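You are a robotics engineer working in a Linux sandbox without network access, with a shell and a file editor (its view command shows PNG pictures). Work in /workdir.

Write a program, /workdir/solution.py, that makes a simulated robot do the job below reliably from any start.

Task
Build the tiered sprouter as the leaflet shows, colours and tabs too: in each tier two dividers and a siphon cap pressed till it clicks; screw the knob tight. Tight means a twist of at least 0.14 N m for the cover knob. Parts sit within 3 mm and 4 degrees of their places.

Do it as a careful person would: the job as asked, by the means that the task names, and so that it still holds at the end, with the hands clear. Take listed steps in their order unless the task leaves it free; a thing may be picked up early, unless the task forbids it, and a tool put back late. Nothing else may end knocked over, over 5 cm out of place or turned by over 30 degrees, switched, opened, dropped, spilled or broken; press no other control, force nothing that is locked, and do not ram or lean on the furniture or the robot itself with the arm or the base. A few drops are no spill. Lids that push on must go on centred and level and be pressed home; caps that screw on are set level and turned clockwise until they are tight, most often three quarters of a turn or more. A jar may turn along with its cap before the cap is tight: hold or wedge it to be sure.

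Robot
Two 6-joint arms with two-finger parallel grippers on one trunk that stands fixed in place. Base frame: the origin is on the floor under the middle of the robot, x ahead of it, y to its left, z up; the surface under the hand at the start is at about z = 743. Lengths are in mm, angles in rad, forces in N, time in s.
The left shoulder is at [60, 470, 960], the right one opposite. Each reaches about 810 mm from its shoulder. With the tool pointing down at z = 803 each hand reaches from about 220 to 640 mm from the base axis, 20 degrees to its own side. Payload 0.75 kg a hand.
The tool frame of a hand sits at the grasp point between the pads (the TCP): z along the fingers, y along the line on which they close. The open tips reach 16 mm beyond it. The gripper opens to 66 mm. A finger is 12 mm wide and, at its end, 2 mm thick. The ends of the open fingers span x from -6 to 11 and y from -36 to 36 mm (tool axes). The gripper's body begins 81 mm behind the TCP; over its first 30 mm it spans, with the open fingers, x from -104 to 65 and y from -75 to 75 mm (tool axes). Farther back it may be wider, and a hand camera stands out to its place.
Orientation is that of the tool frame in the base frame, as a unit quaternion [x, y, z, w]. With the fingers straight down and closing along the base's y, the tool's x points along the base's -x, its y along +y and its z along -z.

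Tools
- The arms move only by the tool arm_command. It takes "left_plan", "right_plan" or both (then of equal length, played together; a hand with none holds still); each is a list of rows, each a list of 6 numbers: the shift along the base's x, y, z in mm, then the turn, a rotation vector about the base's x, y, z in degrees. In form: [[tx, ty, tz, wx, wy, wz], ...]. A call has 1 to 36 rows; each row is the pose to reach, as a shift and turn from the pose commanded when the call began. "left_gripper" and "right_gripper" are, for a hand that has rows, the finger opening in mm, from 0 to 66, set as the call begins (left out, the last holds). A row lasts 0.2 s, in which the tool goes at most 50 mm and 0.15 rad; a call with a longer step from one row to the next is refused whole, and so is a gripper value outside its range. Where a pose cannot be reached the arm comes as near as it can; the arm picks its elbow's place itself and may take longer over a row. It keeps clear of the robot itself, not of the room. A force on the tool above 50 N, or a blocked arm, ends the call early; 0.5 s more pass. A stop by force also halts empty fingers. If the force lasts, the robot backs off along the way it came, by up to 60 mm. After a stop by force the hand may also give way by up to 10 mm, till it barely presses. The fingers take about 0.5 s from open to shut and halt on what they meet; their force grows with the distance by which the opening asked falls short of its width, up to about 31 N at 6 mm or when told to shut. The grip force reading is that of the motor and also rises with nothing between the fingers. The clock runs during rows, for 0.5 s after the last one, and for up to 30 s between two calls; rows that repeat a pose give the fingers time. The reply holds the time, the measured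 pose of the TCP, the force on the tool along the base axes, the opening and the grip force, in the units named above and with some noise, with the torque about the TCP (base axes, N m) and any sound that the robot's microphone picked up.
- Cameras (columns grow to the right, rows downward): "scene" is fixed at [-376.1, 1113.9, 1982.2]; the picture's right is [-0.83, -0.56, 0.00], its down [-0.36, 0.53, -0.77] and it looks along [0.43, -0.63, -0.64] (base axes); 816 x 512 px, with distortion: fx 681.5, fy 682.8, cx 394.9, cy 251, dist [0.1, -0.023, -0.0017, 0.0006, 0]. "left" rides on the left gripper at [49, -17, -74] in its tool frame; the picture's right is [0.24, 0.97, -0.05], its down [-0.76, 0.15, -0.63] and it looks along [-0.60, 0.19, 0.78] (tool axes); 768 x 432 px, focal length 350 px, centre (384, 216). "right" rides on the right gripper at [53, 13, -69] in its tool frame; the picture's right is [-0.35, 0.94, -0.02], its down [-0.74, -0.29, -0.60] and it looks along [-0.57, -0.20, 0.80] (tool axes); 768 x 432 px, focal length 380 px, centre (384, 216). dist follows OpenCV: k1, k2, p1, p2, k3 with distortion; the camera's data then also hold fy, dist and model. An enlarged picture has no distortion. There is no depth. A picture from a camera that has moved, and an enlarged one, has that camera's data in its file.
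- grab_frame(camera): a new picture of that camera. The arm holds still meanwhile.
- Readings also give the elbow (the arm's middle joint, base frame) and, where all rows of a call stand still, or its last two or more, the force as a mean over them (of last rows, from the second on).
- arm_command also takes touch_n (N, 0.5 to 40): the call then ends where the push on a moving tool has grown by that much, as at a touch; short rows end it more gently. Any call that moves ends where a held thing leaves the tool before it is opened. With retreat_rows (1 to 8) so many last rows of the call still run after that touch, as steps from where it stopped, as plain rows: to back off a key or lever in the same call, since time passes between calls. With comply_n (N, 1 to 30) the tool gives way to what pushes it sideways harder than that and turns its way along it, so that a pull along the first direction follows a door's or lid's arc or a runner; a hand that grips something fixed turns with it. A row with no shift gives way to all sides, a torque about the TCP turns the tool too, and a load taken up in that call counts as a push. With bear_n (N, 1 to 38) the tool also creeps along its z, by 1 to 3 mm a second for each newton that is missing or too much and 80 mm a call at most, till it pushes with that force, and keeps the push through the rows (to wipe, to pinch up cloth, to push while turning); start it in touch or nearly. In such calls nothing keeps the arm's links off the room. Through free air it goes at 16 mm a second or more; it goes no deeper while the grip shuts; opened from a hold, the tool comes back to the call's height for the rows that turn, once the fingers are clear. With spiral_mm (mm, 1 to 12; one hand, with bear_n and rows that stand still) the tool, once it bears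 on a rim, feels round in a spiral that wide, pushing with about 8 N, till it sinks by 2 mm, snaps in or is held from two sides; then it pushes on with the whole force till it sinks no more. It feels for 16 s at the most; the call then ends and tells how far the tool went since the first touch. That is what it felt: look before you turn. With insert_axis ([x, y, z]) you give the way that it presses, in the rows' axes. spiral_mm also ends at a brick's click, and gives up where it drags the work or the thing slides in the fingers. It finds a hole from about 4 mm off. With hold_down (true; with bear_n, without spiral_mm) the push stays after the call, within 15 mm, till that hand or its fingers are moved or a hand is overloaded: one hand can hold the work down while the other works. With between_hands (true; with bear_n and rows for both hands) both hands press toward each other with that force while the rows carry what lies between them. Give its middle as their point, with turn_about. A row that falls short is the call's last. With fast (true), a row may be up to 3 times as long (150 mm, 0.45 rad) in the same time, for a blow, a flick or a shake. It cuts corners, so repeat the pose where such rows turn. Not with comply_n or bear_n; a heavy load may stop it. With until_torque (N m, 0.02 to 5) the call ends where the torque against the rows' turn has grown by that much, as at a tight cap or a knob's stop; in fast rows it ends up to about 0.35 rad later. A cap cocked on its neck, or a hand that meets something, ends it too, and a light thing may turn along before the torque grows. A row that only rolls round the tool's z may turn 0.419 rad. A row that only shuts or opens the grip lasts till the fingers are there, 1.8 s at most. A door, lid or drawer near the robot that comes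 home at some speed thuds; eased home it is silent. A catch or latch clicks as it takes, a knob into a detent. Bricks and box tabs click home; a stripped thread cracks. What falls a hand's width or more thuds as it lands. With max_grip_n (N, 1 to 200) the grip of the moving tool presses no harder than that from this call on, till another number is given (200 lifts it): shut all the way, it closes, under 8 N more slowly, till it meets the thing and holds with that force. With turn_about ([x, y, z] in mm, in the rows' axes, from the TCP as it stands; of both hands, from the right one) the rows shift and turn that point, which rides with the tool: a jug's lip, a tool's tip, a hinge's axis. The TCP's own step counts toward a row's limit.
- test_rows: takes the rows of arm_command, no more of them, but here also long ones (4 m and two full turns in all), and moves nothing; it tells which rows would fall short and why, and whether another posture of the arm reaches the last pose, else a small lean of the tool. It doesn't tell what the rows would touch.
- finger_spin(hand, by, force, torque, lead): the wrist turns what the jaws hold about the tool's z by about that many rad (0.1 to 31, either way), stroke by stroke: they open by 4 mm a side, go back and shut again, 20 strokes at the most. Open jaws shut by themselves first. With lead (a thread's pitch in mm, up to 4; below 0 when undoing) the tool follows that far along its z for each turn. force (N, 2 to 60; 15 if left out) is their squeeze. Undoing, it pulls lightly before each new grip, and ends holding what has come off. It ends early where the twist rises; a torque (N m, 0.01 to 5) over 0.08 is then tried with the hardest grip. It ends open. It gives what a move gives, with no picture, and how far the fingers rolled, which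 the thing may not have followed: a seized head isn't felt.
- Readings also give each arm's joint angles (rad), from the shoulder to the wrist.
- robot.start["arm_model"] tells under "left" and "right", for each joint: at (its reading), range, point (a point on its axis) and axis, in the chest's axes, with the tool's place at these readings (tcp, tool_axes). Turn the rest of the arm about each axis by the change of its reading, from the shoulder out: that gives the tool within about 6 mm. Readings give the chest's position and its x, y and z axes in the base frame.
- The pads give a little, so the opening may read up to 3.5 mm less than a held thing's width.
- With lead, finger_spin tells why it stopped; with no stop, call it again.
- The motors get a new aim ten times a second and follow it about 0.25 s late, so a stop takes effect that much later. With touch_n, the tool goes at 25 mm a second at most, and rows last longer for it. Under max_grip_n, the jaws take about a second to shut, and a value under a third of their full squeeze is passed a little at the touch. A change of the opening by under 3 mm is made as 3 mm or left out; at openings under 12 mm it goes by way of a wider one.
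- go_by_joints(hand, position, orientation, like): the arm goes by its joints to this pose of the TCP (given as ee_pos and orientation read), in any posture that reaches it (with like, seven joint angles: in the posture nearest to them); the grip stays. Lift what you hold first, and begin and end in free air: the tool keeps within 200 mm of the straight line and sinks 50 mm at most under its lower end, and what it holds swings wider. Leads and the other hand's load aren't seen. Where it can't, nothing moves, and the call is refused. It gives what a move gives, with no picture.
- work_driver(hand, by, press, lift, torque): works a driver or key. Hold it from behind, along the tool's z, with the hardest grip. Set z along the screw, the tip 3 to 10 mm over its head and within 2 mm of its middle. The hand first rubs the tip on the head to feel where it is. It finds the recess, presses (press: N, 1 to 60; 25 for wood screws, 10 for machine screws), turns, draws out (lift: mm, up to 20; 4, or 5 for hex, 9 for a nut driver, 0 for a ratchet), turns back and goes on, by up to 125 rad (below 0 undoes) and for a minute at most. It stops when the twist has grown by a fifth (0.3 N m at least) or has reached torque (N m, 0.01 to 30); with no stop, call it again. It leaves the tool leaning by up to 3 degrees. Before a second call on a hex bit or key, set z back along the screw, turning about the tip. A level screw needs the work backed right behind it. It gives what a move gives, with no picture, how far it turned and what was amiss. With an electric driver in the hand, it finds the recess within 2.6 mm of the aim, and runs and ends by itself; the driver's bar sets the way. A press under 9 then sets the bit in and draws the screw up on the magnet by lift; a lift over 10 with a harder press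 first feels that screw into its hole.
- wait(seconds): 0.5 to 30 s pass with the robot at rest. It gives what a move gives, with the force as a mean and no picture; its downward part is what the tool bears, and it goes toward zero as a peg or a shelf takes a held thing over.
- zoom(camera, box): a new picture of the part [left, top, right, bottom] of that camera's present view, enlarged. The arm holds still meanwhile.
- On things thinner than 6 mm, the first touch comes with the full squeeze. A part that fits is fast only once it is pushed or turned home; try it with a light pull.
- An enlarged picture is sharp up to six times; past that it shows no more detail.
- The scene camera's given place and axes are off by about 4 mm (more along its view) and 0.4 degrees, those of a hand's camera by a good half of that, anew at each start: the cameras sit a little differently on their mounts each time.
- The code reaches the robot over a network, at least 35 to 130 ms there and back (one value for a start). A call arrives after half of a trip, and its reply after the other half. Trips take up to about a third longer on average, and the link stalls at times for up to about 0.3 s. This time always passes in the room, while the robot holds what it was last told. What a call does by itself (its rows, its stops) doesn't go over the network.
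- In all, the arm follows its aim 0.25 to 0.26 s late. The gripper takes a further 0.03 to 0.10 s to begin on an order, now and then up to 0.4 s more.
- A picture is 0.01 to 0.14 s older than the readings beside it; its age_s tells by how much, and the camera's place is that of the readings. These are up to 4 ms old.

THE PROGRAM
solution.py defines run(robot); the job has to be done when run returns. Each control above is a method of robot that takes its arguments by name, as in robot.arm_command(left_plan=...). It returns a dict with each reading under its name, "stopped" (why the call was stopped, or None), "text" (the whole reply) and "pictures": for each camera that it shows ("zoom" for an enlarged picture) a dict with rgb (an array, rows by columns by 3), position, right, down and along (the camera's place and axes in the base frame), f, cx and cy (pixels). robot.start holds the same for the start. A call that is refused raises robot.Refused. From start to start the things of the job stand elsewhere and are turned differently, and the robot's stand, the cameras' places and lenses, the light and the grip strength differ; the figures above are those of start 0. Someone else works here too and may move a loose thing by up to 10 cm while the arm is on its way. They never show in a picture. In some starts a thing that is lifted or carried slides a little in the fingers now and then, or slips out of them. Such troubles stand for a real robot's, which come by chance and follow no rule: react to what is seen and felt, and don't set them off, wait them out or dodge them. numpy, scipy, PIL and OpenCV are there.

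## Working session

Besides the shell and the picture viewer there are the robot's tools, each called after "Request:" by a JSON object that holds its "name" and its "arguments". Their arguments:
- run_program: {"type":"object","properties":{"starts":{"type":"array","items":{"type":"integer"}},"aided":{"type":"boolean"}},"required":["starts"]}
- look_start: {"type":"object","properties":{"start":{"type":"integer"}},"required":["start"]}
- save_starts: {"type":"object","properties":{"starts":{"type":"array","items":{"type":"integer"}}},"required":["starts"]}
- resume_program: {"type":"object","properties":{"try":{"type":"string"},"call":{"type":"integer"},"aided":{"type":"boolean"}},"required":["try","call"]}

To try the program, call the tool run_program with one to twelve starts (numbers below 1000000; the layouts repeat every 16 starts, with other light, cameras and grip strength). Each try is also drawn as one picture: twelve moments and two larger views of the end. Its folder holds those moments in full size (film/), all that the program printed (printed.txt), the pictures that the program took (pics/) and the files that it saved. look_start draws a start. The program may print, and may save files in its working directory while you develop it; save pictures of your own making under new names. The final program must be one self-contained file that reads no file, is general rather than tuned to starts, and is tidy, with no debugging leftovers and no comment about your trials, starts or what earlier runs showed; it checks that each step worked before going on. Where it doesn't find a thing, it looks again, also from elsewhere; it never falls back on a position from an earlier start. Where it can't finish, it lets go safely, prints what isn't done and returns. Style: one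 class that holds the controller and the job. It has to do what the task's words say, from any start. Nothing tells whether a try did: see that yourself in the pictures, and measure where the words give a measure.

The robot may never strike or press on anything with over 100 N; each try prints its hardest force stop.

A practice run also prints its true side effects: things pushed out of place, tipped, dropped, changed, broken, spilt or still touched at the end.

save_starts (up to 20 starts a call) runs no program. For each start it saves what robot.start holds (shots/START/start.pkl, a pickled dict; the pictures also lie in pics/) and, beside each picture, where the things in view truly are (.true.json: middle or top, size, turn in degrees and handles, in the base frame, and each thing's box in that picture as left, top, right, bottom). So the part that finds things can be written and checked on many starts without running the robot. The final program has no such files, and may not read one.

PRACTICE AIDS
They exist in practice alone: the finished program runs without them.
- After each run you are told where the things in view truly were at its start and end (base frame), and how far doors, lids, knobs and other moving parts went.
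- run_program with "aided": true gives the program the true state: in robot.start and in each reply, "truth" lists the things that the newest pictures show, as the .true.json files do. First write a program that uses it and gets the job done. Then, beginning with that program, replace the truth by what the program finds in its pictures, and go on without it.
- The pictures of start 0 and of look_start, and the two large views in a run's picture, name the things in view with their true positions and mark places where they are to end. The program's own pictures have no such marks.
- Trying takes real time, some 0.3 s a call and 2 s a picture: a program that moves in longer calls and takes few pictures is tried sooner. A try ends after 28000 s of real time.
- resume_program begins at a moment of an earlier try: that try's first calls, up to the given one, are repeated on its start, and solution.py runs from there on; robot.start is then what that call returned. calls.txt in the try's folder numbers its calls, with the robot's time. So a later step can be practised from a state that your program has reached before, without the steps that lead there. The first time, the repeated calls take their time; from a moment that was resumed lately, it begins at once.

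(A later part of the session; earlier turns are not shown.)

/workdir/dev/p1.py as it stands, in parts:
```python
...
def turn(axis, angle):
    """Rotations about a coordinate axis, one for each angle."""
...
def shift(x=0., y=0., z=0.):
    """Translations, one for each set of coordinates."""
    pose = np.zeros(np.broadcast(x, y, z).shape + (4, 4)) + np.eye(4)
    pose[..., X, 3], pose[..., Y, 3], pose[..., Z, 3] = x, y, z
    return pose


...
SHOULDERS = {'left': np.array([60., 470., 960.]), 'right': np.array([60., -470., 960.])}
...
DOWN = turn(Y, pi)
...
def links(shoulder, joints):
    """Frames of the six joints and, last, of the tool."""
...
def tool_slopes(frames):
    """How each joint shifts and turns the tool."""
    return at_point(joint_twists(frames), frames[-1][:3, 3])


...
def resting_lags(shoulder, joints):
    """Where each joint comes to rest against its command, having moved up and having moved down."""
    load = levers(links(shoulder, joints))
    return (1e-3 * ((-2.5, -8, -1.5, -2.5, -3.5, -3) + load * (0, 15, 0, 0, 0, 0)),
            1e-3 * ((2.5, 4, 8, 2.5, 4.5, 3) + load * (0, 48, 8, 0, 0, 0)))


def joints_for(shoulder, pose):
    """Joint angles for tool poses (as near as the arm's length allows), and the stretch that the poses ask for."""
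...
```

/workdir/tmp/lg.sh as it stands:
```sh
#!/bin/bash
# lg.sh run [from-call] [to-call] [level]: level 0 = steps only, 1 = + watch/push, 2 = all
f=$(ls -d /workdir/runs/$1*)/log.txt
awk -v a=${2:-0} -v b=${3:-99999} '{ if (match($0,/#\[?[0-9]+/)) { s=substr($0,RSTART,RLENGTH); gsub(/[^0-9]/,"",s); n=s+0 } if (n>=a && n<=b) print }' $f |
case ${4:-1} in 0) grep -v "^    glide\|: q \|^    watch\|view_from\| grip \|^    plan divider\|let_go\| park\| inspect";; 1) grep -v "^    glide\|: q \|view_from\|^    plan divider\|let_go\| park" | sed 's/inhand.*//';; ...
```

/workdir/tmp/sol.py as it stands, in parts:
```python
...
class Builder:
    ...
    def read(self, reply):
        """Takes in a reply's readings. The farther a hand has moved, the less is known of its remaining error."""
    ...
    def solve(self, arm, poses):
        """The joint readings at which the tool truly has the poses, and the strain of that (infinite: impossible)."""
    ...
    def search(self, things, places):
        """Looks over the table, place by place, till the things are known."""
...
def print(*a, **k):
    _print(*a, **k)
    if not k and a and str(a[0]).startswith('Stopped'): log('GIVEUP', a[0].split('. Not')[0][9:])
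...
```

Request:
{"name": "run_program", "arguments": {"starts": [0,8], "aided": true}}

```text
start 0: the program ran to its end; ended at 116 s after 66 calls; force stops 0; side effects: none; picture: runs/038_start0/film.png
truly, at the start (base frame, mm): sprouter base middle [462.0, 69.0, 765.0], turned 125.0 degrees; green tier middle [489.0, 279.0, 772.0], turned 101.0 degrees; bed divider middle [414.0, -337.0, 764.0], turned 106.0 degrees; bed divider middle [419.0, -367.0, 764.0], turned 97.0 degrees; yellow tier middle [376.0, -219.0, 772.0], turned 115.0 degrees; bed divider middle [417.0, -414.0, 764.0], turned 99.0 degrees; bed divider middle [555.0, -330.0, 764.0], turned 99.0 degrees; orange tier middle [534.0, -190.0, 772.0], turned -73.0 degrees; bed divider middle [554.0, -377.0, 764.0], turned 105.0 degrees; bed divider middle [570.0, -402.0, 764.0], turned 101.0 degrees; sprouter cover middle [358.0, 253.0, 767.0], turned -78.0 degrees; siphon cap middle [483.0, 399.0, 760.0], turned -14.0 degrees; siphon cap middle [481.0, 463.0, 760.0], turned 129.0 degrees; siphon cap middle [340.0, 431.0, 760.0], turned -74.0 degrees; cover knob middle [285.0, 352.0, 761.0], turned -162.0 degrees; divider board middle [467.0, -269.0, 753.0], turned -81.0 degrees
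truly, at the end (base frame, mm): sprouter base middle [462.0, 69.0, 765.0], turned 125.0 degrees; green tier middle [489.0, 279.0, 772.0], turned 101.0 degrees; bed divider middle [414.0, -337.0, 764.0], turned 106.0 degrees; bed divider middle [419.0, -367.0, 764.0], turned 97.0 degrees; yellow tier middle [376.0, -219.0, 772.0], turned 115.0 degrees; bed divider middle [417.0, -414.0, 764.0], turned 99.0 degrees; bed divider middle [555.0, -330.0, 764.0], turned 99.0 degrees; orange tier middle [534.0, -190.0, 772.0], turned -73.0 degrees; bed divider middle [554.0, -377.0, 764.0], turned 105.0 degrees; bed divider middle [570.0, -402.0, 764.0], turned 101.0 degrees; sprouter cover middle [358.0, 253.0, 767.0], turned -78.0 degrees; siphon cap middle [483.0, 399.0, 760.0], turned -14.0 degrees; siphon cap middle [481.0, 463.0, 760.0], turned 129.0 degrees; siphon cap middle [340.0, 431.0, 760.0], turned -74.0 degrees; cover knob middle [285.0, 352.0, 761.0], turned -162.0 degrees; divider board middle [467.0, -269.0, 753.0], turned -81.0 degrees

start 8: the program ran to its end; ended at 114 s after 65 calls; force stops 0; side effects: none; picture: runs/038_start8/film.png
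truly, at the start (base frame, mm): sprouter base middle [509.0, 31.0, 763.0], turned 21.0 degrees; green tier middle [526.0, 322.0, 770.0], turned 98.0 degrees; bed divider middle [373.0, -322.0, 762.0], turned 94.0 degrees; bed divider middle [376.0, -358.0, 762.0], turned 109.0 degrees; yellow tier middle [516.0, -154.0, 771.0], turned 97.0 degrees; bed divider middle [366.0, -392.0, 762.0], turned 99.0 degrees; bed divider middle [495.0, -319.0, 762.0], turned -74.0 degrees; orange tier middle [362.0, -185.0, 771.0], turned 92.0 degrees; bed divider middle [510.0, -356.0, 762.0], turned 116.0 degrees; bed divider middle [513.0, -380.0, 762.0], turned 121.0 degrees; sprouter cover middle [393.0, 288.0, 765.0], turned 99.0 degrees; siphon cap middle [606.0, 294.0, 758.0], turned -28.0 degrees; siphon cap middle [616.0, 489.0, 750.0], turned -48.0 degrees; siphon cap middle [313.0, 307.0, 758.0], turned 77.0 degrees; cover knob middle [314.0, 396.0, 759.0], turned 161.0 degrees; divider board middle [442.0, -249.0, 751.0], turned -86.0 degrees
truly, at the end (base frame, mm): sprouter base middle [509.0, 31.0, 763.0], turned 21.0 degrees; green tier middle [526.0, 322.0, 770.0], turned 98.0 degrees; bed divider middle [373.0, -322.0, 762.0], turned 94.0 degrees; bed divider middle [376.0, -358.0, 762.0], turned 109.0 degrees; yellow tier middle [516.0, -154.0, 771.0], turned 97.0 degrees; bed divider middle [366.0, -392.0, 762.0], turned 99.0 degrees; bed divider middle [495.0, -319.0, 762.0], turned -74.0 degrees; orange tier middle [362.0, -185.0, 771.0], turned 92.0 degrees; bed divider middle [510.0, -356.0, 762.0], turned 116.0 degrees; bed divider middle [513.0, -380.0, 762.0], turned 121.0 degrees; sprouter cover middle [393.0, 288.0, 765.0], turned 99.0 degrees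; siphon cap middle [606.0, 294.0, 758.0], turned -28.0 degrees; siphon cap middle [616.0, 489.0, 750.0], turned -48.0 degrees; siphon cap middle [313.0, 307.0, 758.0], turned 77.0 degrees; cover knob middle [314.0, 396.0, 759.0], turned 161.0 degrees; siphon board middle [446.0, 348.0, 745.0], turned -83.0 degrees
```

```bash
cd /workdir && grep -v "^    glide" runs/038_start0/log.txt | head; python3 - <<'E'
import numpy as np
np.set_printoptions(precision=1, suppress=True, linewidth=200)
for s in (0,8):
    d=np.loadtxt(f'runs/038_start{s}/k.txt')
    for t in (0,-24):
        e=d[d[:,0]==t]
        print(s,t,'K',np.array([(e[3*j,9+j]-e[3*j+1,9+j])/(e[3*j,3+j]-e[3*j+1,3+j]) for j in range(6)]),'dlag',np.array([1e3*(e[3*j,3+j]-e[3*j+1,3+j]) for j in range(6)]))
    if s==0:
        for r in d: print(r[:3], r[3:9]*1e3, r[9:15].round(2).tolist(), r[15:18], r[21:24])
E
```

```text
spot [360. -40.] 71.04095867339213
touch 750 [361.4 -40.6 757.1]
    push 16: moved [0.  0.4 0.1] z 757.2 F [ 5.8 -8.4 16. ] w 0.0 {'stopped': None}
touch 750 [360.2 -40.5 757.4]
    push 16: moved [0.2 0.4 0.1] z 757.6 F [  6.5 -12.6  11.9] w 0.0 {'stopped': None}
END 66 115.9 cpu 0.70763464
0 0 K [136.8 186.8 494.1  67.3 114.1   9.2] dlag [40.3 38.7 18.2 17.2 47.7 12. ]
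0 -24 K [159.4  89.4 323.2 514.8  63.7  35.3] dlag [47.3 39.1 24.8  0.7 43.1  5. ]
[0. 0. 1.] [18.9 30.3 -1.2 12.7 12.7 -4.8] [2.46, 13.95, 9.12, 0.87, 2.56, -0.01] [  3.6 -14.2  19.2] [361.6 -40.4 757.3]
[ 0.  0. -1.] [-21.4  21.3  16.5 -14.8  -3.    1.2] [-3.06, 8.54, 2.8, -1.03, -1.68, 0.01] [-0.1 10.3 17.3] [361.2 -40.4 757.1]
[0. 0. 0.] [ 1.3 19.  21.6 -7.9 -6.8 -1.8] [-0.32, 10.26, 5.23, -0.19, 0.12, 0.01] [ 1.2 -1.  17.1] [361.2 -40.5 757.3]
[0. 1. 1.] [-1.8 43.1 13.1 -0.6  0.2 -3.8] [-0.18, 17.53, 10.53, -0.08, 2.1, -0.02] [  6.6 -10.5  26. ] [361.6 -40.3 757.2]
[ 0.  1. -1.] [-1.1  4.4 10.7 -0.4  2.1 -3.8] [0.06, 10.29, 7.62, -0.03, 2.97, -0.02] [  8.  -13.7  12.3] [361.2 -40.5 757.2]
[0. 1. 0.] [-1.4 24.4 10.7 -0.5  2.1 -3.8] [-0.51, 11.86, 7.5, -0.2, 1.89, -0.01] [ 6.1 -8.6 16.8] [361.4 -40.4 757.2]
[0. 2. 1.] [-1.5 30.4 13.9 -0.5 10.8 -1.8] [-0.87, 14.72, 10.31, -0.37, 3.56, -0.01] [ 10.7 -15.2  18.8] [361.3 -40.2 757.4]
[ 0.  2. -1.] [-1.2 24.5 -4.3 -0.4  2.1 -3.8] [-0.12, 6.82, 1.33, -0.06, -2.43, 0.0] [-6.2 10.9 15.7] [361.3 -40.5 757.3]
[0. 2. 0.] [-1.3 24.8 10.  -0.4  2.3 -3.8] [-0.31, 12.09, 7.61, -0.15, 1.88, -0.0] [ 5.8 -8.8 17.2] [361.3 -40.3 757.3]
[0. 3. 1.] [ 4.4 24.5 10.7  8.5  2.1  0.2] [0.78, 8.27, 3.22, 0.36, -1.0, 0.03] [-4.   4.1 15.7] [361.1 -40.6 757.3]
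[ 0.  3. -1.] [-7.1 21.  17.9 -8.7 -4.4 -1.8] [-2.04, 11.15, 7.0, -0.8, 1.71, -0.1] [ 8.1 -6.6 15.9] [361.4 -40.2 757.4]
[0. 3. 0.] [-2.3 21.  17.9  2.2 -4.3  1.2] [-0.42, 12.02, 6.91, -0.06, 1.1, 0.05] [ 3.8 -5.2 18.4] [361.3 -40.3 757.4]
[0. 4. 1.] [-1.4 20.3 19.4 -0.5 14.3  1.2] [0.04, 8.16, 4.59, 0.02, 0.81, 0.0] [ 1.1 -2.  12.4] [360.8 -39.4 757.4]
[ 0.  4. -1.] [ -1.4  19.9  19.5  -0.5 -33.4   1.2] [-0.29, 9.16, 0.79, -0.09, -4.63, 0.02] [-10.8  19.2  23.4] [361.  -39.8 757.2]
[0. 4. 0.] [-1.5 25.1  9.4 -0.5 -1.6  1.2] [-0.46, 8.32, 2.48, -0.22, -1.95, -0.01] [-4.4  9.  17.4] [360.9 -39.5 757.3]
[0. 5. 1.] [-1.2 25.1  9.4 -0.4 -1.7  4.2] [0.39, 9.01, 2.96, 0.11, -1.79, 0.06] [-5.3  7.5 18.3] [360.7 -39.6 757.3]
[ 0.  5. -1.] [-1.6 25.1  9.3 -0.5 -1.8 -7.8] [-0.07, 8.28, 2.81, -0.08, -1.52, -0.05] [-3.9  7.  16.6] [360.9 -39.4 757.3]
[0. 5. 0.] [-1.6 25.1  9.3 -0.5 -1.8 10.2] [0.01, 7.83, 2.5, -0.01, -1.62, 0.03] [-4.4  7.3 16. ] [360.9 -39.4 757.3]
[-24.   0.   1.] [23.4 21.6 17.4  9.3 17.9 -2.2] [3.98, 9.49, 7.46, 0.71, 2.98, -0.04] [ -1.5 -10.5  12.4] [360.4 -38.9 757.6]
[-24.   0.  -1.] [-23.9  22.3  15.6  -4.8  18.2  -2.2] [-3.56, 9.81, 7.75, -0.69, 3.09, -0.01] [ 9.6 -4.5 12.8] [360.  -38.6 757.4]
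[-24.   0.   0.] [ 0.3 22.2 16.  -0.5 18.2 -7.2] [-0.52, 9.07, 7.54, -0.17, 3.11, -0.06] [ 5.7 -7.8 11.3] [360.1 -38.7 757.5]
[-24.   1.   1.] [-0.  42.5 15.8 -0.6 18.2 -3.2] [0.01, 11.43, 8.58, -0.1, 3.08, -0.08] [ 4.7 -7.8 16. ] [360.3 -38.6 757.6]
[-24.   1.  -1.] [ 0.2  3.4 14.   4.4 18.1 -9.2] [0.27, 7.94, 8.96, -0.01, 4.0, -0.05] [  9.2 -16.4   7. ] [359.5 -38.5 757.6]
[-24.   1.   0.] [ 0.2 23.9 12.5  2.4 20.4 -5.2] [-0.31, 10.86, 9.79, -0.06, 3.87, -0.04] [  8.5 -13.2  13.1] [359.7 -38.4 757.6]
[-24.   2.   1.] [ 0.8 26.7 21.7 -2.5 25.2 -0.2] [-0.2, 11.81, 12.26, -0.03, 5.29, 0.01] [ 12.2 -20.   11.9] [359.5 -37.8 757.7]
[-24.   2.  -1.] [ 0.6 24.8 -3.1  0.5 18.3 -5.2] [0.22, 7.63, 4.25, -0.0, 1.21, -0.02] [-0.5  0.1 12.6] [359.4 -38.  757.7]
[-24.   2.   0.] [-0.1 24.9 11.8  4.4 18.1 -7.2] [-0.03, 10.24, 8.42, -0.04, 3.13, -0.04] [ 5.9 -9.8 13.5] [359.4 -38.  757.7]
[-24.   3.   1.] [ 5.5 24.8 11.8 -0.7 18.2  8.8] [1.27, 9.72, 7.58, 0.25, 2.88, 0.06] [ 2.5 -8.6 13.1] [359.3 -38.1 757.7]
[-24.   3.  -1.] [-3.9 24.8 11.8 -1.4 18.1 -3.2] [-0.11, 9.24, 7.16, -0.12, 2.77, -0.1] [ 4.2 -6.6 12.4] [359.6 -37.8 757.7]
[-24.   3.   0.] [-0.9 24.9 11.7  7.4 18.1 -5.2] [0.97, 9.0, 6.88, 0.2, 2.53, 0.03] [ 2.4 -7.4 12.4] [359.5 -37.9 757.7]
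[-24.   4.   1.] [ 0.4 25.1 13.4  0.5 35.9 -2.2] [0.33, 10.55, 8.87, 0.03, 3.64, -0.04] [  5.5 -10.3  13.1] [359.1 -37.3 757.8]
[-24.   4.  -1.] [-0.  25.4 10.4  2.4 -7.2 -3.2] [-0.68, 12.37, 5.85, -0.13, 0.9, -0.0] [-0.8  3.6 22.6] [359.3 -37.5 757.6]
[-24.   4.   0.] [-0.5 25.8 10.1  5.5 17.5 -7.2] [0.13, 11.86, 8.07, -0.03, 2.61, -0.05] [ 3.  -5.4 17.9] [359.2 -37.4 757.7]
[-24.   5.   1.] [-0.  25.9  9.9  4.4 17.4 -1.2] [0.46, 11.32, 7.66, 0.17, 2.54, 0.09] [ 2.  -5.2 17. ] [359.  -37.5 757.6]
[-24.   5.  -1.] [ 0.4 25.9  9.9 -0.5 17.4 -6.2] [-0.52, 11.17, 7.86, -0.19, 2.67, -0.09] [ 4.3 -5.3 16.4] [359.3 -37.4 757.6]
[-24.   5.   0.] [ 1.1 25.9  9.9 -4.4 17.4 11.8] [-0.19, 10.24, 7.18, 0.04, 2.47, 0.08] [ 3.2 -5.  15. ] [359.3 -37.3 757.6]
8 0 K [130.6 107.7 275.5  46.4  81.9   8. ] dlag [43.3 39.2 28.8 18.6 48.2 10. ]
8 -24 K [141.4 119.2 293.8 -32.7  61.9   1.7] dlag [ 47.4  39.   26.1  -6.1  43.2 -16. ]
```

```bash
cd /workdir && python3 - <<'E'
import numpy as np, runpy
g=runpy.run_path('dev/p1.py'); globals().update(g)
np.set_printoptions(precision=2, suppress=True, linewidth=200)
import re
for s in (0,8):
    d=np.loadtxt(f'runs/038_start{s}/k.txt')
    sh=SHOULDERS['left']
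    for t in (0,-24):
        e=d[d[:,0]==t]; p=e[0,21:24]
        pose=shift(*p)@turn(Z,np.arctan2(p[1]-sh[1],p[0]-sh[0]))@turn(Y,radians(t))@DOWN
        q=joints_for(sh,pose)[0]; J=tool_slopes(links(sh,q)).copy(); J[:3]/=1e3
        for lam in (0,.02,.05):
          M=np.linalg.solve(J@J.T+lam**2*np.eye(6),J)
          lag=e[:,3:9]-e[:,3:9].mean(0); W=e[:,15:21]/[1,1,1,1e3,1e3,1e3]; W=W-W.mean(0)
          A=-(M[None,:3,:]*lag[:,None,:]).reshape(-1,6)[:,:5]
          K,*_=np.linalg.lstsq(A,W[:,:3].ravel(),rcond=None)
          print(s,t,lam,'K',K,'res',(A@K-W[:,:3].ravel()).std())
        C=np.linalg.lstsq(lag[:,:5],W,rcond=None)[0]
        R=turn(Z,q[0])[:3,:3]
        print('res',(lag[:,:5]@C-W).std(0)); print(np.c_[-C[:,:3]@R,-C[:,3:]@R, np.linalg.inv(J)[:5,:3]@R, np.linalg.inv(J)[:5,3:]@R])
E
```

```text
0 0 0 K [144.24   0.3   31.03   0.   -95.33] res 5.514786260014701
0 0 0.02 K [    94.93      1.01     35.18 191760.09   -108.58] res 5.557287768700839
0 0 0.05 K [   96.12     5.34    52.14 31182.75  -163.44] res 5.81237621204594
res [4.37 6.85 1.26 0.15 0.08 0.03]
[[-705.36  159.46  -48.21   -7.57  -19.43    2.79   -0.      1.69    0.     -0.34   -0.      0.  ]
 [ -28.42  -14.39 -357.03    0.12   -6.47    0.24    7.92    0.     -1.73    0.      1.58   -0.  ]
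 [-672.38  -18.73  -51.94    1.99   -1.44   -0.62  -16.03   -0.      0.08   -0.     -3.2     0.  ]
 [ 448.68  113.15  -17.06   14.25   15.75   -5.29    0.     -0.     -0.      1.02    0.      0.  ]
 [-812.46   -4.29  194.29   -0.21    6.12    0.66    8.1    -0.      1.65    0.      2.62    0.  ]]
0 -24 0 K [117.9   99.93 128.35 -78.49 -54.18] res 2.7157069170621932
0 -24 0.02 K [118.77 101.8  131.61 -79.52 -54.1 ] res 2.7196411859384386
0 -24 0.05 K [123.24 111.09 148.76 -85.04 -53.08] res 2.7388237042973773
res [1.71 2.48 1.8  0.14 0.1  0.04]
[[   8.84  226.8    28.68    3.76    2.81    1.12   -0.      1.96   -0.     -0.36   -0.     -0.16]
 [ 263.36    7.   -277.63   -0.03   -1.15    0.19    2.94    0.     -2.08   -0.      0.37   -0.  ]
 [-708.07  -22.07   66.94    0.57   -0.74    1.44   -6.11   -0.      0.24    0.     -1.1     0.  ]
 [  72.15  141.16  -98.79   -1.23  -11.46    1.16    0.     -1.56    0.      2.07    0.      0.92]
 [-380.2    43.03  238.42    0.68   13.7     0.99    3.18    0.      1.84   -0.      1.73   -0.  ]]
8 0 0 K [131.13  76.93 127.46   0.   -25.53] res 2.7935397779630073
8 0 0.02 K [  110.32    78.     129.53 52265.76   -24.95] res 2.78714506821311
8 0 0.05 K [ 112.67   83.48  140.36 8607.15  -21.73] res 2.7919836506843776
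res [0.68 0.8  1.21 0.05 0.05 0.02]
[[-335.94  241.01 -166.37   -1.85  -20.39    5.62    0.      2.18   -0.     -0.43    0.     -0.  ]
 [  91.87   26.66 -292.04   -2.33   -5.13    1.96    2.48    0.     -2.19   -0.      0.49   -0.  ]
 [-618.52  -32.32  -90.01   -1.93   -9.27   -1.06   -5.07    0.      0.03   -0.     -1.01    0.  ]
 [ 420.05  101.57  168.98   11.4    30.75   -7.84   -0.     -0.      0.      1.34    0.      0.  ]
 [-324.41    7.12  306.9    -0.23   15.71    0.36    2.59   -0.      2.16    0.      1.52   -0.  ]]
8 -24 0 K [116.72  89.47 162.43  -9.94  -1.74] res 2.9517905573911642
8 -24 0.02 K [121.88  90.2  164.32 -10.71  -1.34] res 2.951506878114535
8 -24 0.05 K [145.5   94.04 174.18 -14.95   0.81] res 2.949899158526538
res [1.63 1.42 2.19 0.1  0.08 0.02]
[[  25.6   307.47   -2.57    3.56    1.7    -0.3     0.      2.64   -0.     -0.48   -0.     -0.21]
 [  92.04  -18.36 -289.9     0.34    1.45   -0.97    1.94   -0.     -2.73    0.      0.13    0.  ]
 [-584.83   16.73  -43.15   -1.82   -3.58   -1.39   -4.23   -0.      0.2     0.     -0.76   -0.  ]
 [  38.38   53.94  -56.64   -1.03   -0.01    0.29    0.     -5.43    0.      5.61    0.      2.5 ]
 [-354.95   -2.45  309.04    0.43   22.57    0.01    2.29    0.      2.53   -0.      1.62   -0.  ]]
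```

```bash
cd /workdir && python3 - <<'E'
import numpy as np, runpy
g=runpy.run_path('dev/p1.py'); globals().update(g)
np.set_printoptions(precision=1, suppress=True, linewidth=200)
sh=SHOULDERS['left']
for lam,w in ((0,0),(.05,0),(.1,0),(.05,.05),(.05,.1),(.05,.3),(.1,.3)):
  for s in (0,8):
    d=np.loadtxt(f'runs/038_start{s}/k.txt'); AA=[];BB=[]
    for t in (0,-24):
        e=d[d[:,0]==t]; p=e[0,21:24]
        pose=shift(*p)@turn(Z,np.arctan2(p[1]-sh[1],p[0]-sh[0]))@turn(Y,radians(t))@DOWN
        q=joints_for(sh,pose)[0]; J=tool_slopes(links(sh,q)).copy(); J[:3]/=1e3; J[3:]*=w
        M=np.linalg.pinv(J@J.T+lam**2*np.eye(6))@J
        lag=e[:,3:9]-e[:,3:9].mean(0); W=e[:,15:18]-e[:,15:18].mean(0)
        AA.append(-(M[None,:3,:]*lag[:,None,:]).reshape(-1,6)[:,:5]); BB.append(W.ravel())
    A=np.vstack(AA[s==0:]);B=np.concatenate(BB[s==0:]);K=np.linalg.lstsq(A,B,rcond=None)[0]
    print(lam,w,s,K,round((A@K-B).std(),2))
E
```

```text
0 0 0 [140.8 125.8 244.2 431.5 191.9] 2.09
0 0 8 [131.  100.7 229.3 189.9 238.4] 1.94
0.05 0 0 [141.7 131.3 256.2 434.5 201.5] 2.09
0.05 0 8 [132.5 104.8 239.2 191.8 247.2] 1.93
0.1 0 0 [144.7 147.1 291.6 443.4 230.1] 2.09
0.1 0 8 [136.9 116.6 268.1 197.5 273.2] 1.92
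0.05 0.05 0 [144.7 127.9 225.5 278.1 285.6] 2.11
0.05 0.05 8 [143.4 102.8 219.2  80.  290.8] 2.05
0.05 0.1 0 [140.8 122.  211.7 975.9  89.8] 2.76
0.05 0.1 8 [143.1  97.2 192.9  86.1  92.1] 2.77
0.05 0.3 0 [ 128.   113.1  157.7 -125.6  -51.8] 2.76
0.05 0.3 8 [143.3  90.1 158.  -58.5  -5.2] 2.89
0.1 0.3 0 [ 144.9  140.8  239.5 -483.9   -6.6] 2.82
0.1 0.3 8 [151.6 107.5 208.6 166.1  34. ] 2.85
```

```bash
cd /workdir && python3 - <<'E'
import numpy as np, runpy
g=runpy.run_path('dev/p1.py'); globals().update(g)
np.set_printoptions(precision=1, suppress=True, linewidth=200)
sh=SHOULDERS['left']
d=np.loadtxt(f'runs/038_start8/k.txt')
for t in (0,-24):
    e=d[d[:,0]==t]; p=e[0,21:24]
    pose=shift(*p)@turn(Z,np.arctan2(p[1]-sh[1],p[0]-sh[0]))@turn(Y,radians(t))@DOWN
    q=joints_for(sh,pose)[0]; R=turn(Z,q[0])[:3,:3]; J=tool_slopes(links(sh,q))
    print(t,'free lags',-1e3*np.array(resting_lags(sh,q)).ravel(),'levers',(R.T@J[:3]).round().ravel())
    for r in e[:15]: print(r[1:3], r[3:8]*1e3, -r[15:18]@R, (-r[18:21]@R/1e3).round(2).tolist(), (r[21:24]-p)@R)
E
```

```text
0 free lags [  2.5  -3.5   1.5   2.5   3.5   3.   -2.5 -40.8 -14.   -2.5  -4.5  -3. ] levers [   0. -203. -399.    0. -200.    0.  460.    0.    0.  150.    0.    0.    0. -460. -225.    0.    0.    0.]
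[0. 1.] [21.2 17.1 10.7  3.3  2.4] [ -7.3   5.5 -18.9] [0.02, -0.1, 0.08] [0. 0. 0.]
[ 0. -1.] [-22.1  16.9  10.8 -13.4   0.5] [  1.1  -6.6 -14.5] [-0.08, 0.26, -0.03] [-0.4 -0.6 -0.1]
[0. 0.] [ 0.8 16.4 11.6 -8.5  0.6] [ -5.2  -0.2 -17.4] [-0.13, -0.1, 0.07] [-0.2 -0.3 -0.1]
[1. 1.] [-0.8 36.2 11.7 -4.3  0.7] [ -1.8   0.1 -22.7] [-0.1, -0.1, 0.08] [-0.2 -0.2 -0.2]
[ 1. -1.] [-0.3 -3.  11.1 -4.8  0.7] [ -5.7  -0.9 -11.4] [-0.01, 0.08, 0.01] [-0.2 -0.4  0. ]
[1. 0.] [-0.3 16.8 11.2 -4.8  0.8] [ -4.7  -1.1 -16.1] [-0.01, -0.07, 0.05] [-0.2 -0.4 -0.1]
[2. 1.] [-0.6 19.  21.3 -4.9  7.5] [-13.7  -0.6 -17.2] [-0.03, -0.04, 0.04] [-0.3 -0.3 -0.1]
[ 2. -1.] [-0.4 18.7 -7.5 -4.9  5.8] [  5.5   0.4 -14.9] [0.01, 0.19, 0.07] [-0.3 -0.3 -0. ]
[2. 0.] [-0.4 18.5  7.6 -4.9  5.9] [ -4.2  -0.3 -15.9] [-0.03, 0.29, 0.04] [-0.3 -0.3 -0.1]
[3. 1.] [ 4.9 18.1  7.7  4.3  4.8] [ -0.3   1.2 -12.3] [0.06, 0.3, 0.02] [-0.5 -0.4 -0.2]
[ 3. -1.] [ -5.8  18.7   8.  -14.3   5.1] [ -5.5  -3.5 -15.4] [-0.15, -0.1, 0.1] [-0.3 -0.2  0.1]
[3. 0.] [-2.1 18.   8.8  0.2  4.2] [  0.7  -0.2 -13.1] [-0.02, 0.32, -0.02] [-0.2 -0.3 -0. ]
[4. 1.] [-1.4 17.6  9.3 -1.5 20.7] [ -8.4  -0.7 -12.3] [-0.03, 0.36, 0.04] [-1.8 -0.4 -0.1]
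[ 4. -1.] [ -1.5  17.5   9.   -1.6 -27.5] [  7.7  -1.1 -25.7] [-0.0, -0.35, 0.02] [-1.6 -0.3 -0.2]
[4. 0.] [-1.4 18.   7.9 -1.5 -2.1] [ -0.8   0.6 -18.5] [-0.05, 0.16, 0.03] [-1.9 -0.4 -0.2]
-24 free lags [  2.5  -2.1   1.5   2.5   3.5   3.   -2.5 -36.3 -13.3  -2.5  -4.5  -3. ] levers [   0. -200. -427.   -0. -182.    0.  460.   -0.   -0.   39.   -0.   -0.    0. -460. -255.    0.  -81.    0.]
[0. 1.] [23.5 18.1 12.1  1.2 20.3] [ -6.    6.9 -13.6] [0.05, 0.38, 0.0] [0. 0. 0.]
[ 0. -1.] [-24.   19.2  11.8   1.1  17.3] [ -5.3  -7.7 -15. ] [-0.11, 0.25, 0.0] [-0.5 -1.2  0.1]
[0. 0.] [  2.9  19.4  12.  -19.9  15.4] [ -5.3  -0.7 -13.9] [0.02, 0.36, 0.0] [-0.7 -1.1  0.1]
[1. 1.] [  2.6  38.7  12.5 -17.9  15.5] [ -4.9  -0.6 -18. ] [0.02, 0.35, -0.01] [-0.6 -1.1 -0. ]
[ 1. -1.] [  2.7  -0.3  11.7 -17.9  15.2] [-8.   0.3 -6.7] [0.02, 0.28, 0.03] [-0.8 -1.2  0.2]
[1. 0.] [  2.3  19.9  11.6 -18.   12.1] [ -8.1   0.4 -11.1] [-0.01, 0.02, 0.0] [-1.4 -0.9  0. ]
[2. 1.] [  2.2  20.3  25.3 -18.   12.4] [-14.6  -0.7 -14.4] [0.03, 0.03, -0.02] [-1.8 -0.9 -0.1]
[ 2. -1.] [  2.6  19.4  -0.8 -17.9   5.5] [  4.2  -0.8 -16.1] [0.08, -0.04, 0.02] [-1.6 -1.1 -0.1]
[2. 0.] [  2.3  19.4  13.9 -17.9   6.3] [ -1.2  -0.3 -20.6] [0.01, -0.34, 0.02] [-1.6 -0.9 -0.1]
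[3. 1.] [ 2.6 19.4 13.9  7.1  6.3] [  0.6   1.9 -19.8] [0.03, 0.17, -0.05] [-1.6 -1.1 -0.1]
[ 3. -1.] [-3.8 19.5 14.  13.1  6.3] [ -4.2  -0.1 -17. ] [-0.05, -0.01, 0.07] [-1.5 -0.6  0. ]
[3. 0.] [  2.3  19.5  13.7 -16.    6.2] [ -1.8   0.2 -15.5] [0.02, 0.22, -0.02] [-1.6 -1.  -0.1]
[4. 1.] [  2.2  19.6  14.5 -16.   28.6] [ -8.    0.8 -14.2] [0.02, 0.44, 0.03] [-1.8 -1.  -0.1]
[ 4. -1.] [  1.8  19.5  12.2 -14.  -14.6] [  6.7   0.1 -25.4] [-0.03, -0.43, 0.02] [-1.5 -0.9 -0.2]
[4. 0.] [  1.7  19.8  11.8 -13.   10.2] [ -0.9   1.7 -20.4] [-0.01, 0.09, 0.04] [-1.6 -0.9 -0.1]
```

```bash
cd /workdir && for s in 1 2 3 5 6 7 8 9 10 11 12 13; do grep "plan green" runs/035_start$s/log.txt | head -1 | python3 -c "
import sys,re,math
l=sys.stdin.read(); x,y,z=map(float,re.search(r'goal \[(.*?)\]',l).group(1).split()); print($s,x,y,z,round(math.hypot(x-60,y-470)),round(math.hypot(x-60,y+470)), l.split('yaw')[1][:5])"; done; grep -h "plan knob" runs/035_start*/log.txt | cut -c1-110; W=170 tmp/lg.sh 036_start8 0 9999 2 | tail -22
```

```text
1 340.0 -20.0 773.0 564 530  166 
2 338.0 -22.0 783.0 565 527  179 
3 371.0 20.0 775.0 547 580  -1 c
5 371.0 51.0 777.0 522 607  165 
6 353.0 -38.0 778.0 586 522  13 c
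7 392.0 -52.0 779.0 619 534  89 c
8 375.0 58.0 778.0 519 615  -30 
9 350.0 31.0 777.0 526 579  -16 
10 341.0 -21.0 779.0 566 530  -105
11 341.0 42.0 777.0 512 584  150 
12 402.0 69.0 770.0 527 638  165 
13 331.0 -8.0 774.0 549 536  -14 
    plan knob: left cost 2.3 tilts 0 0 w 32.2 goal [337.  -9. 906.] lean 0 yaw -119 cpu 0.0
    plan knob: left cost 1.6 tilts 1 0 w 28.8 goal [339.  47. 898.] lean 0 yaw -121 cpu 0.0
    plan knob: left cost 1.7 tilts 1 0 w 29.0 goal [402.  75. 889.] lean 0 yaw -120 cpu 0.0
    plan knob None
    plan knob None
    plan knob: left cost 9.3 tilts 8 3 w 31.3 goal [344. 296. 761.] lean 90 yaw -90 cpu 0.4
    plan knob: left cost 4.1 tilts 45 39 w 31.3 goal [408. 352. 746.] lean 8 yaw -90 cpu 0.1
    plan knob: left cost 2.0 tilts 1 0 w 31.3 goal [372.  24. 903.] lean 0 yaw -121 cpu 0.0
    plan knob None
    plan knob: left cost 4.7 tilts 1 0 w 32.2 goal [240.  60. 741.] lean 0 yaw 150 cpu 0.1
    plan knob: right cost 8.3 tilts 0 0 w 32.2 goal [344. -36. 912.] lean 0 yaw 60 cpu 0.0
  #[268, 269] rl siphon cap 1: q 0.71 sc 0.77 sh 0.72 su 0 at [420.  31. 808.] err [5.8 7.6 0.3] tilt 0.6/1
  #[268, 269] rl green tier: q 0.89 sc 0.84 sh 0.44 su 1 at [383.  53. 800.] err [ 4.7  7.6 -0.4] yaw 0.5 tilt 0.1/0
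    watch True off [ 0.6 -0.3  8.8] [-0.2 -0.4 -0.1] inhand [-0.1  0.3 -0.1 -0.7  0.3  0. ]
    push 2: moved [ 0.5 -0.4  1.6] z 818.1 F [0.6 0.4 3.8] w 15.3 {'stopped': None}
       T [0.2 0.1 0. ] tau [-0.42, 1.92, 0.94, -0.15, -0.14, 0.01] K [-0.06, 6.75, 1.19, -0.09, -0.03, 0.01] want [-0.0, 1.14, 0.61, -0.0, 0.05, -0.0]
    glide x1 off [ 0.4 -0.4  1.5] [-0.4 -0.2  0.2] F [0.6 0.4 3.8] w 15.3
    push 8: moved [ 0.   0.2 -0.2] z 817.9 F [ 5.4 -5.2 10.7] w 15.3 {'stopped': None}
       T [ 0.1  0.1 -0.1] tau [-0.49, 7.04, 5.44, -0.19, 1.65, -0.06] K [-0.07, 6.95, 3.37, -0.02, 0.17, -0.0] want [-0.0, 4.55, 2.46, -0.0, 0.21, -0.0]
#271 t=434 let_go . green tier [419.0, 31.0, 789.0] [0.5, 0.5, 0.5, 0.01, 0.01, 0.0]
    #273 grip ((30.588092058962417),) w 30.3 N 0.0 F [-0.3  1.2 -1.1]
    glide x1 off [-0.6 -0.5  4.6] [-0.3  0.1  0. ] F [ 0.1 -0.2 -2.3] w 30.3
#274 t=438 press .
    glide x4 off [0.5 0.4 0.5] [-0.4  0.   0. ] F [-5.4  6.8  0.2] w 23.1
    #279 grip ((14.509352487912018),) w 14.1 N 0.0 F [-5.9  6.6 -1. ]
    push 6: moved [-0.4  0.1 -1.8] z 825.7 F [ 0.1 -0.9  2.8] w 14.4 {'stopped': None}
       T [-0.1 -0.1 -0. ] tau [0.28, 1.78, 1.17, 0.07, 0.3, -0.01] K [-0.05, 5.9, 1.88, 0.14, 0.04, -0.01] want [-0.0, 3.4, 1.84, 0.0, 0.13, -0.0]
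    push 10: moved [-1.   0.9 -1.2] z 824.5 F [ 1.9 -5.   9.2] w 15.0 {'stopped': None}
       T [0.1 0.  0. ] tau [0.91, 5.76, 4.17, 0.25, 1.06, 0.0] K [-0.04, 9.09, 3.69, 0.21, 0.12, -0.01] want [-0.0, 5.66, 3.05, 0.01, 0.21, -0.0]
  #282 arm_command: stopped in row 2 (left hand): the held thing left the tool; the commanded pose is now the measured one heard: snap | stopped in row 2 (left hand): the
    #282 grip ((10.882014365934014),) w 11.1 N 0.0 F [-3.1  3.5  4.7]
    glide x1 off [ 3.2 -4.7 12.3] [-1.8 -0.3  0.2] F [ 0.   0.  -3.2] w 11.4
END 284 454.0 cpu 1.629005556
```

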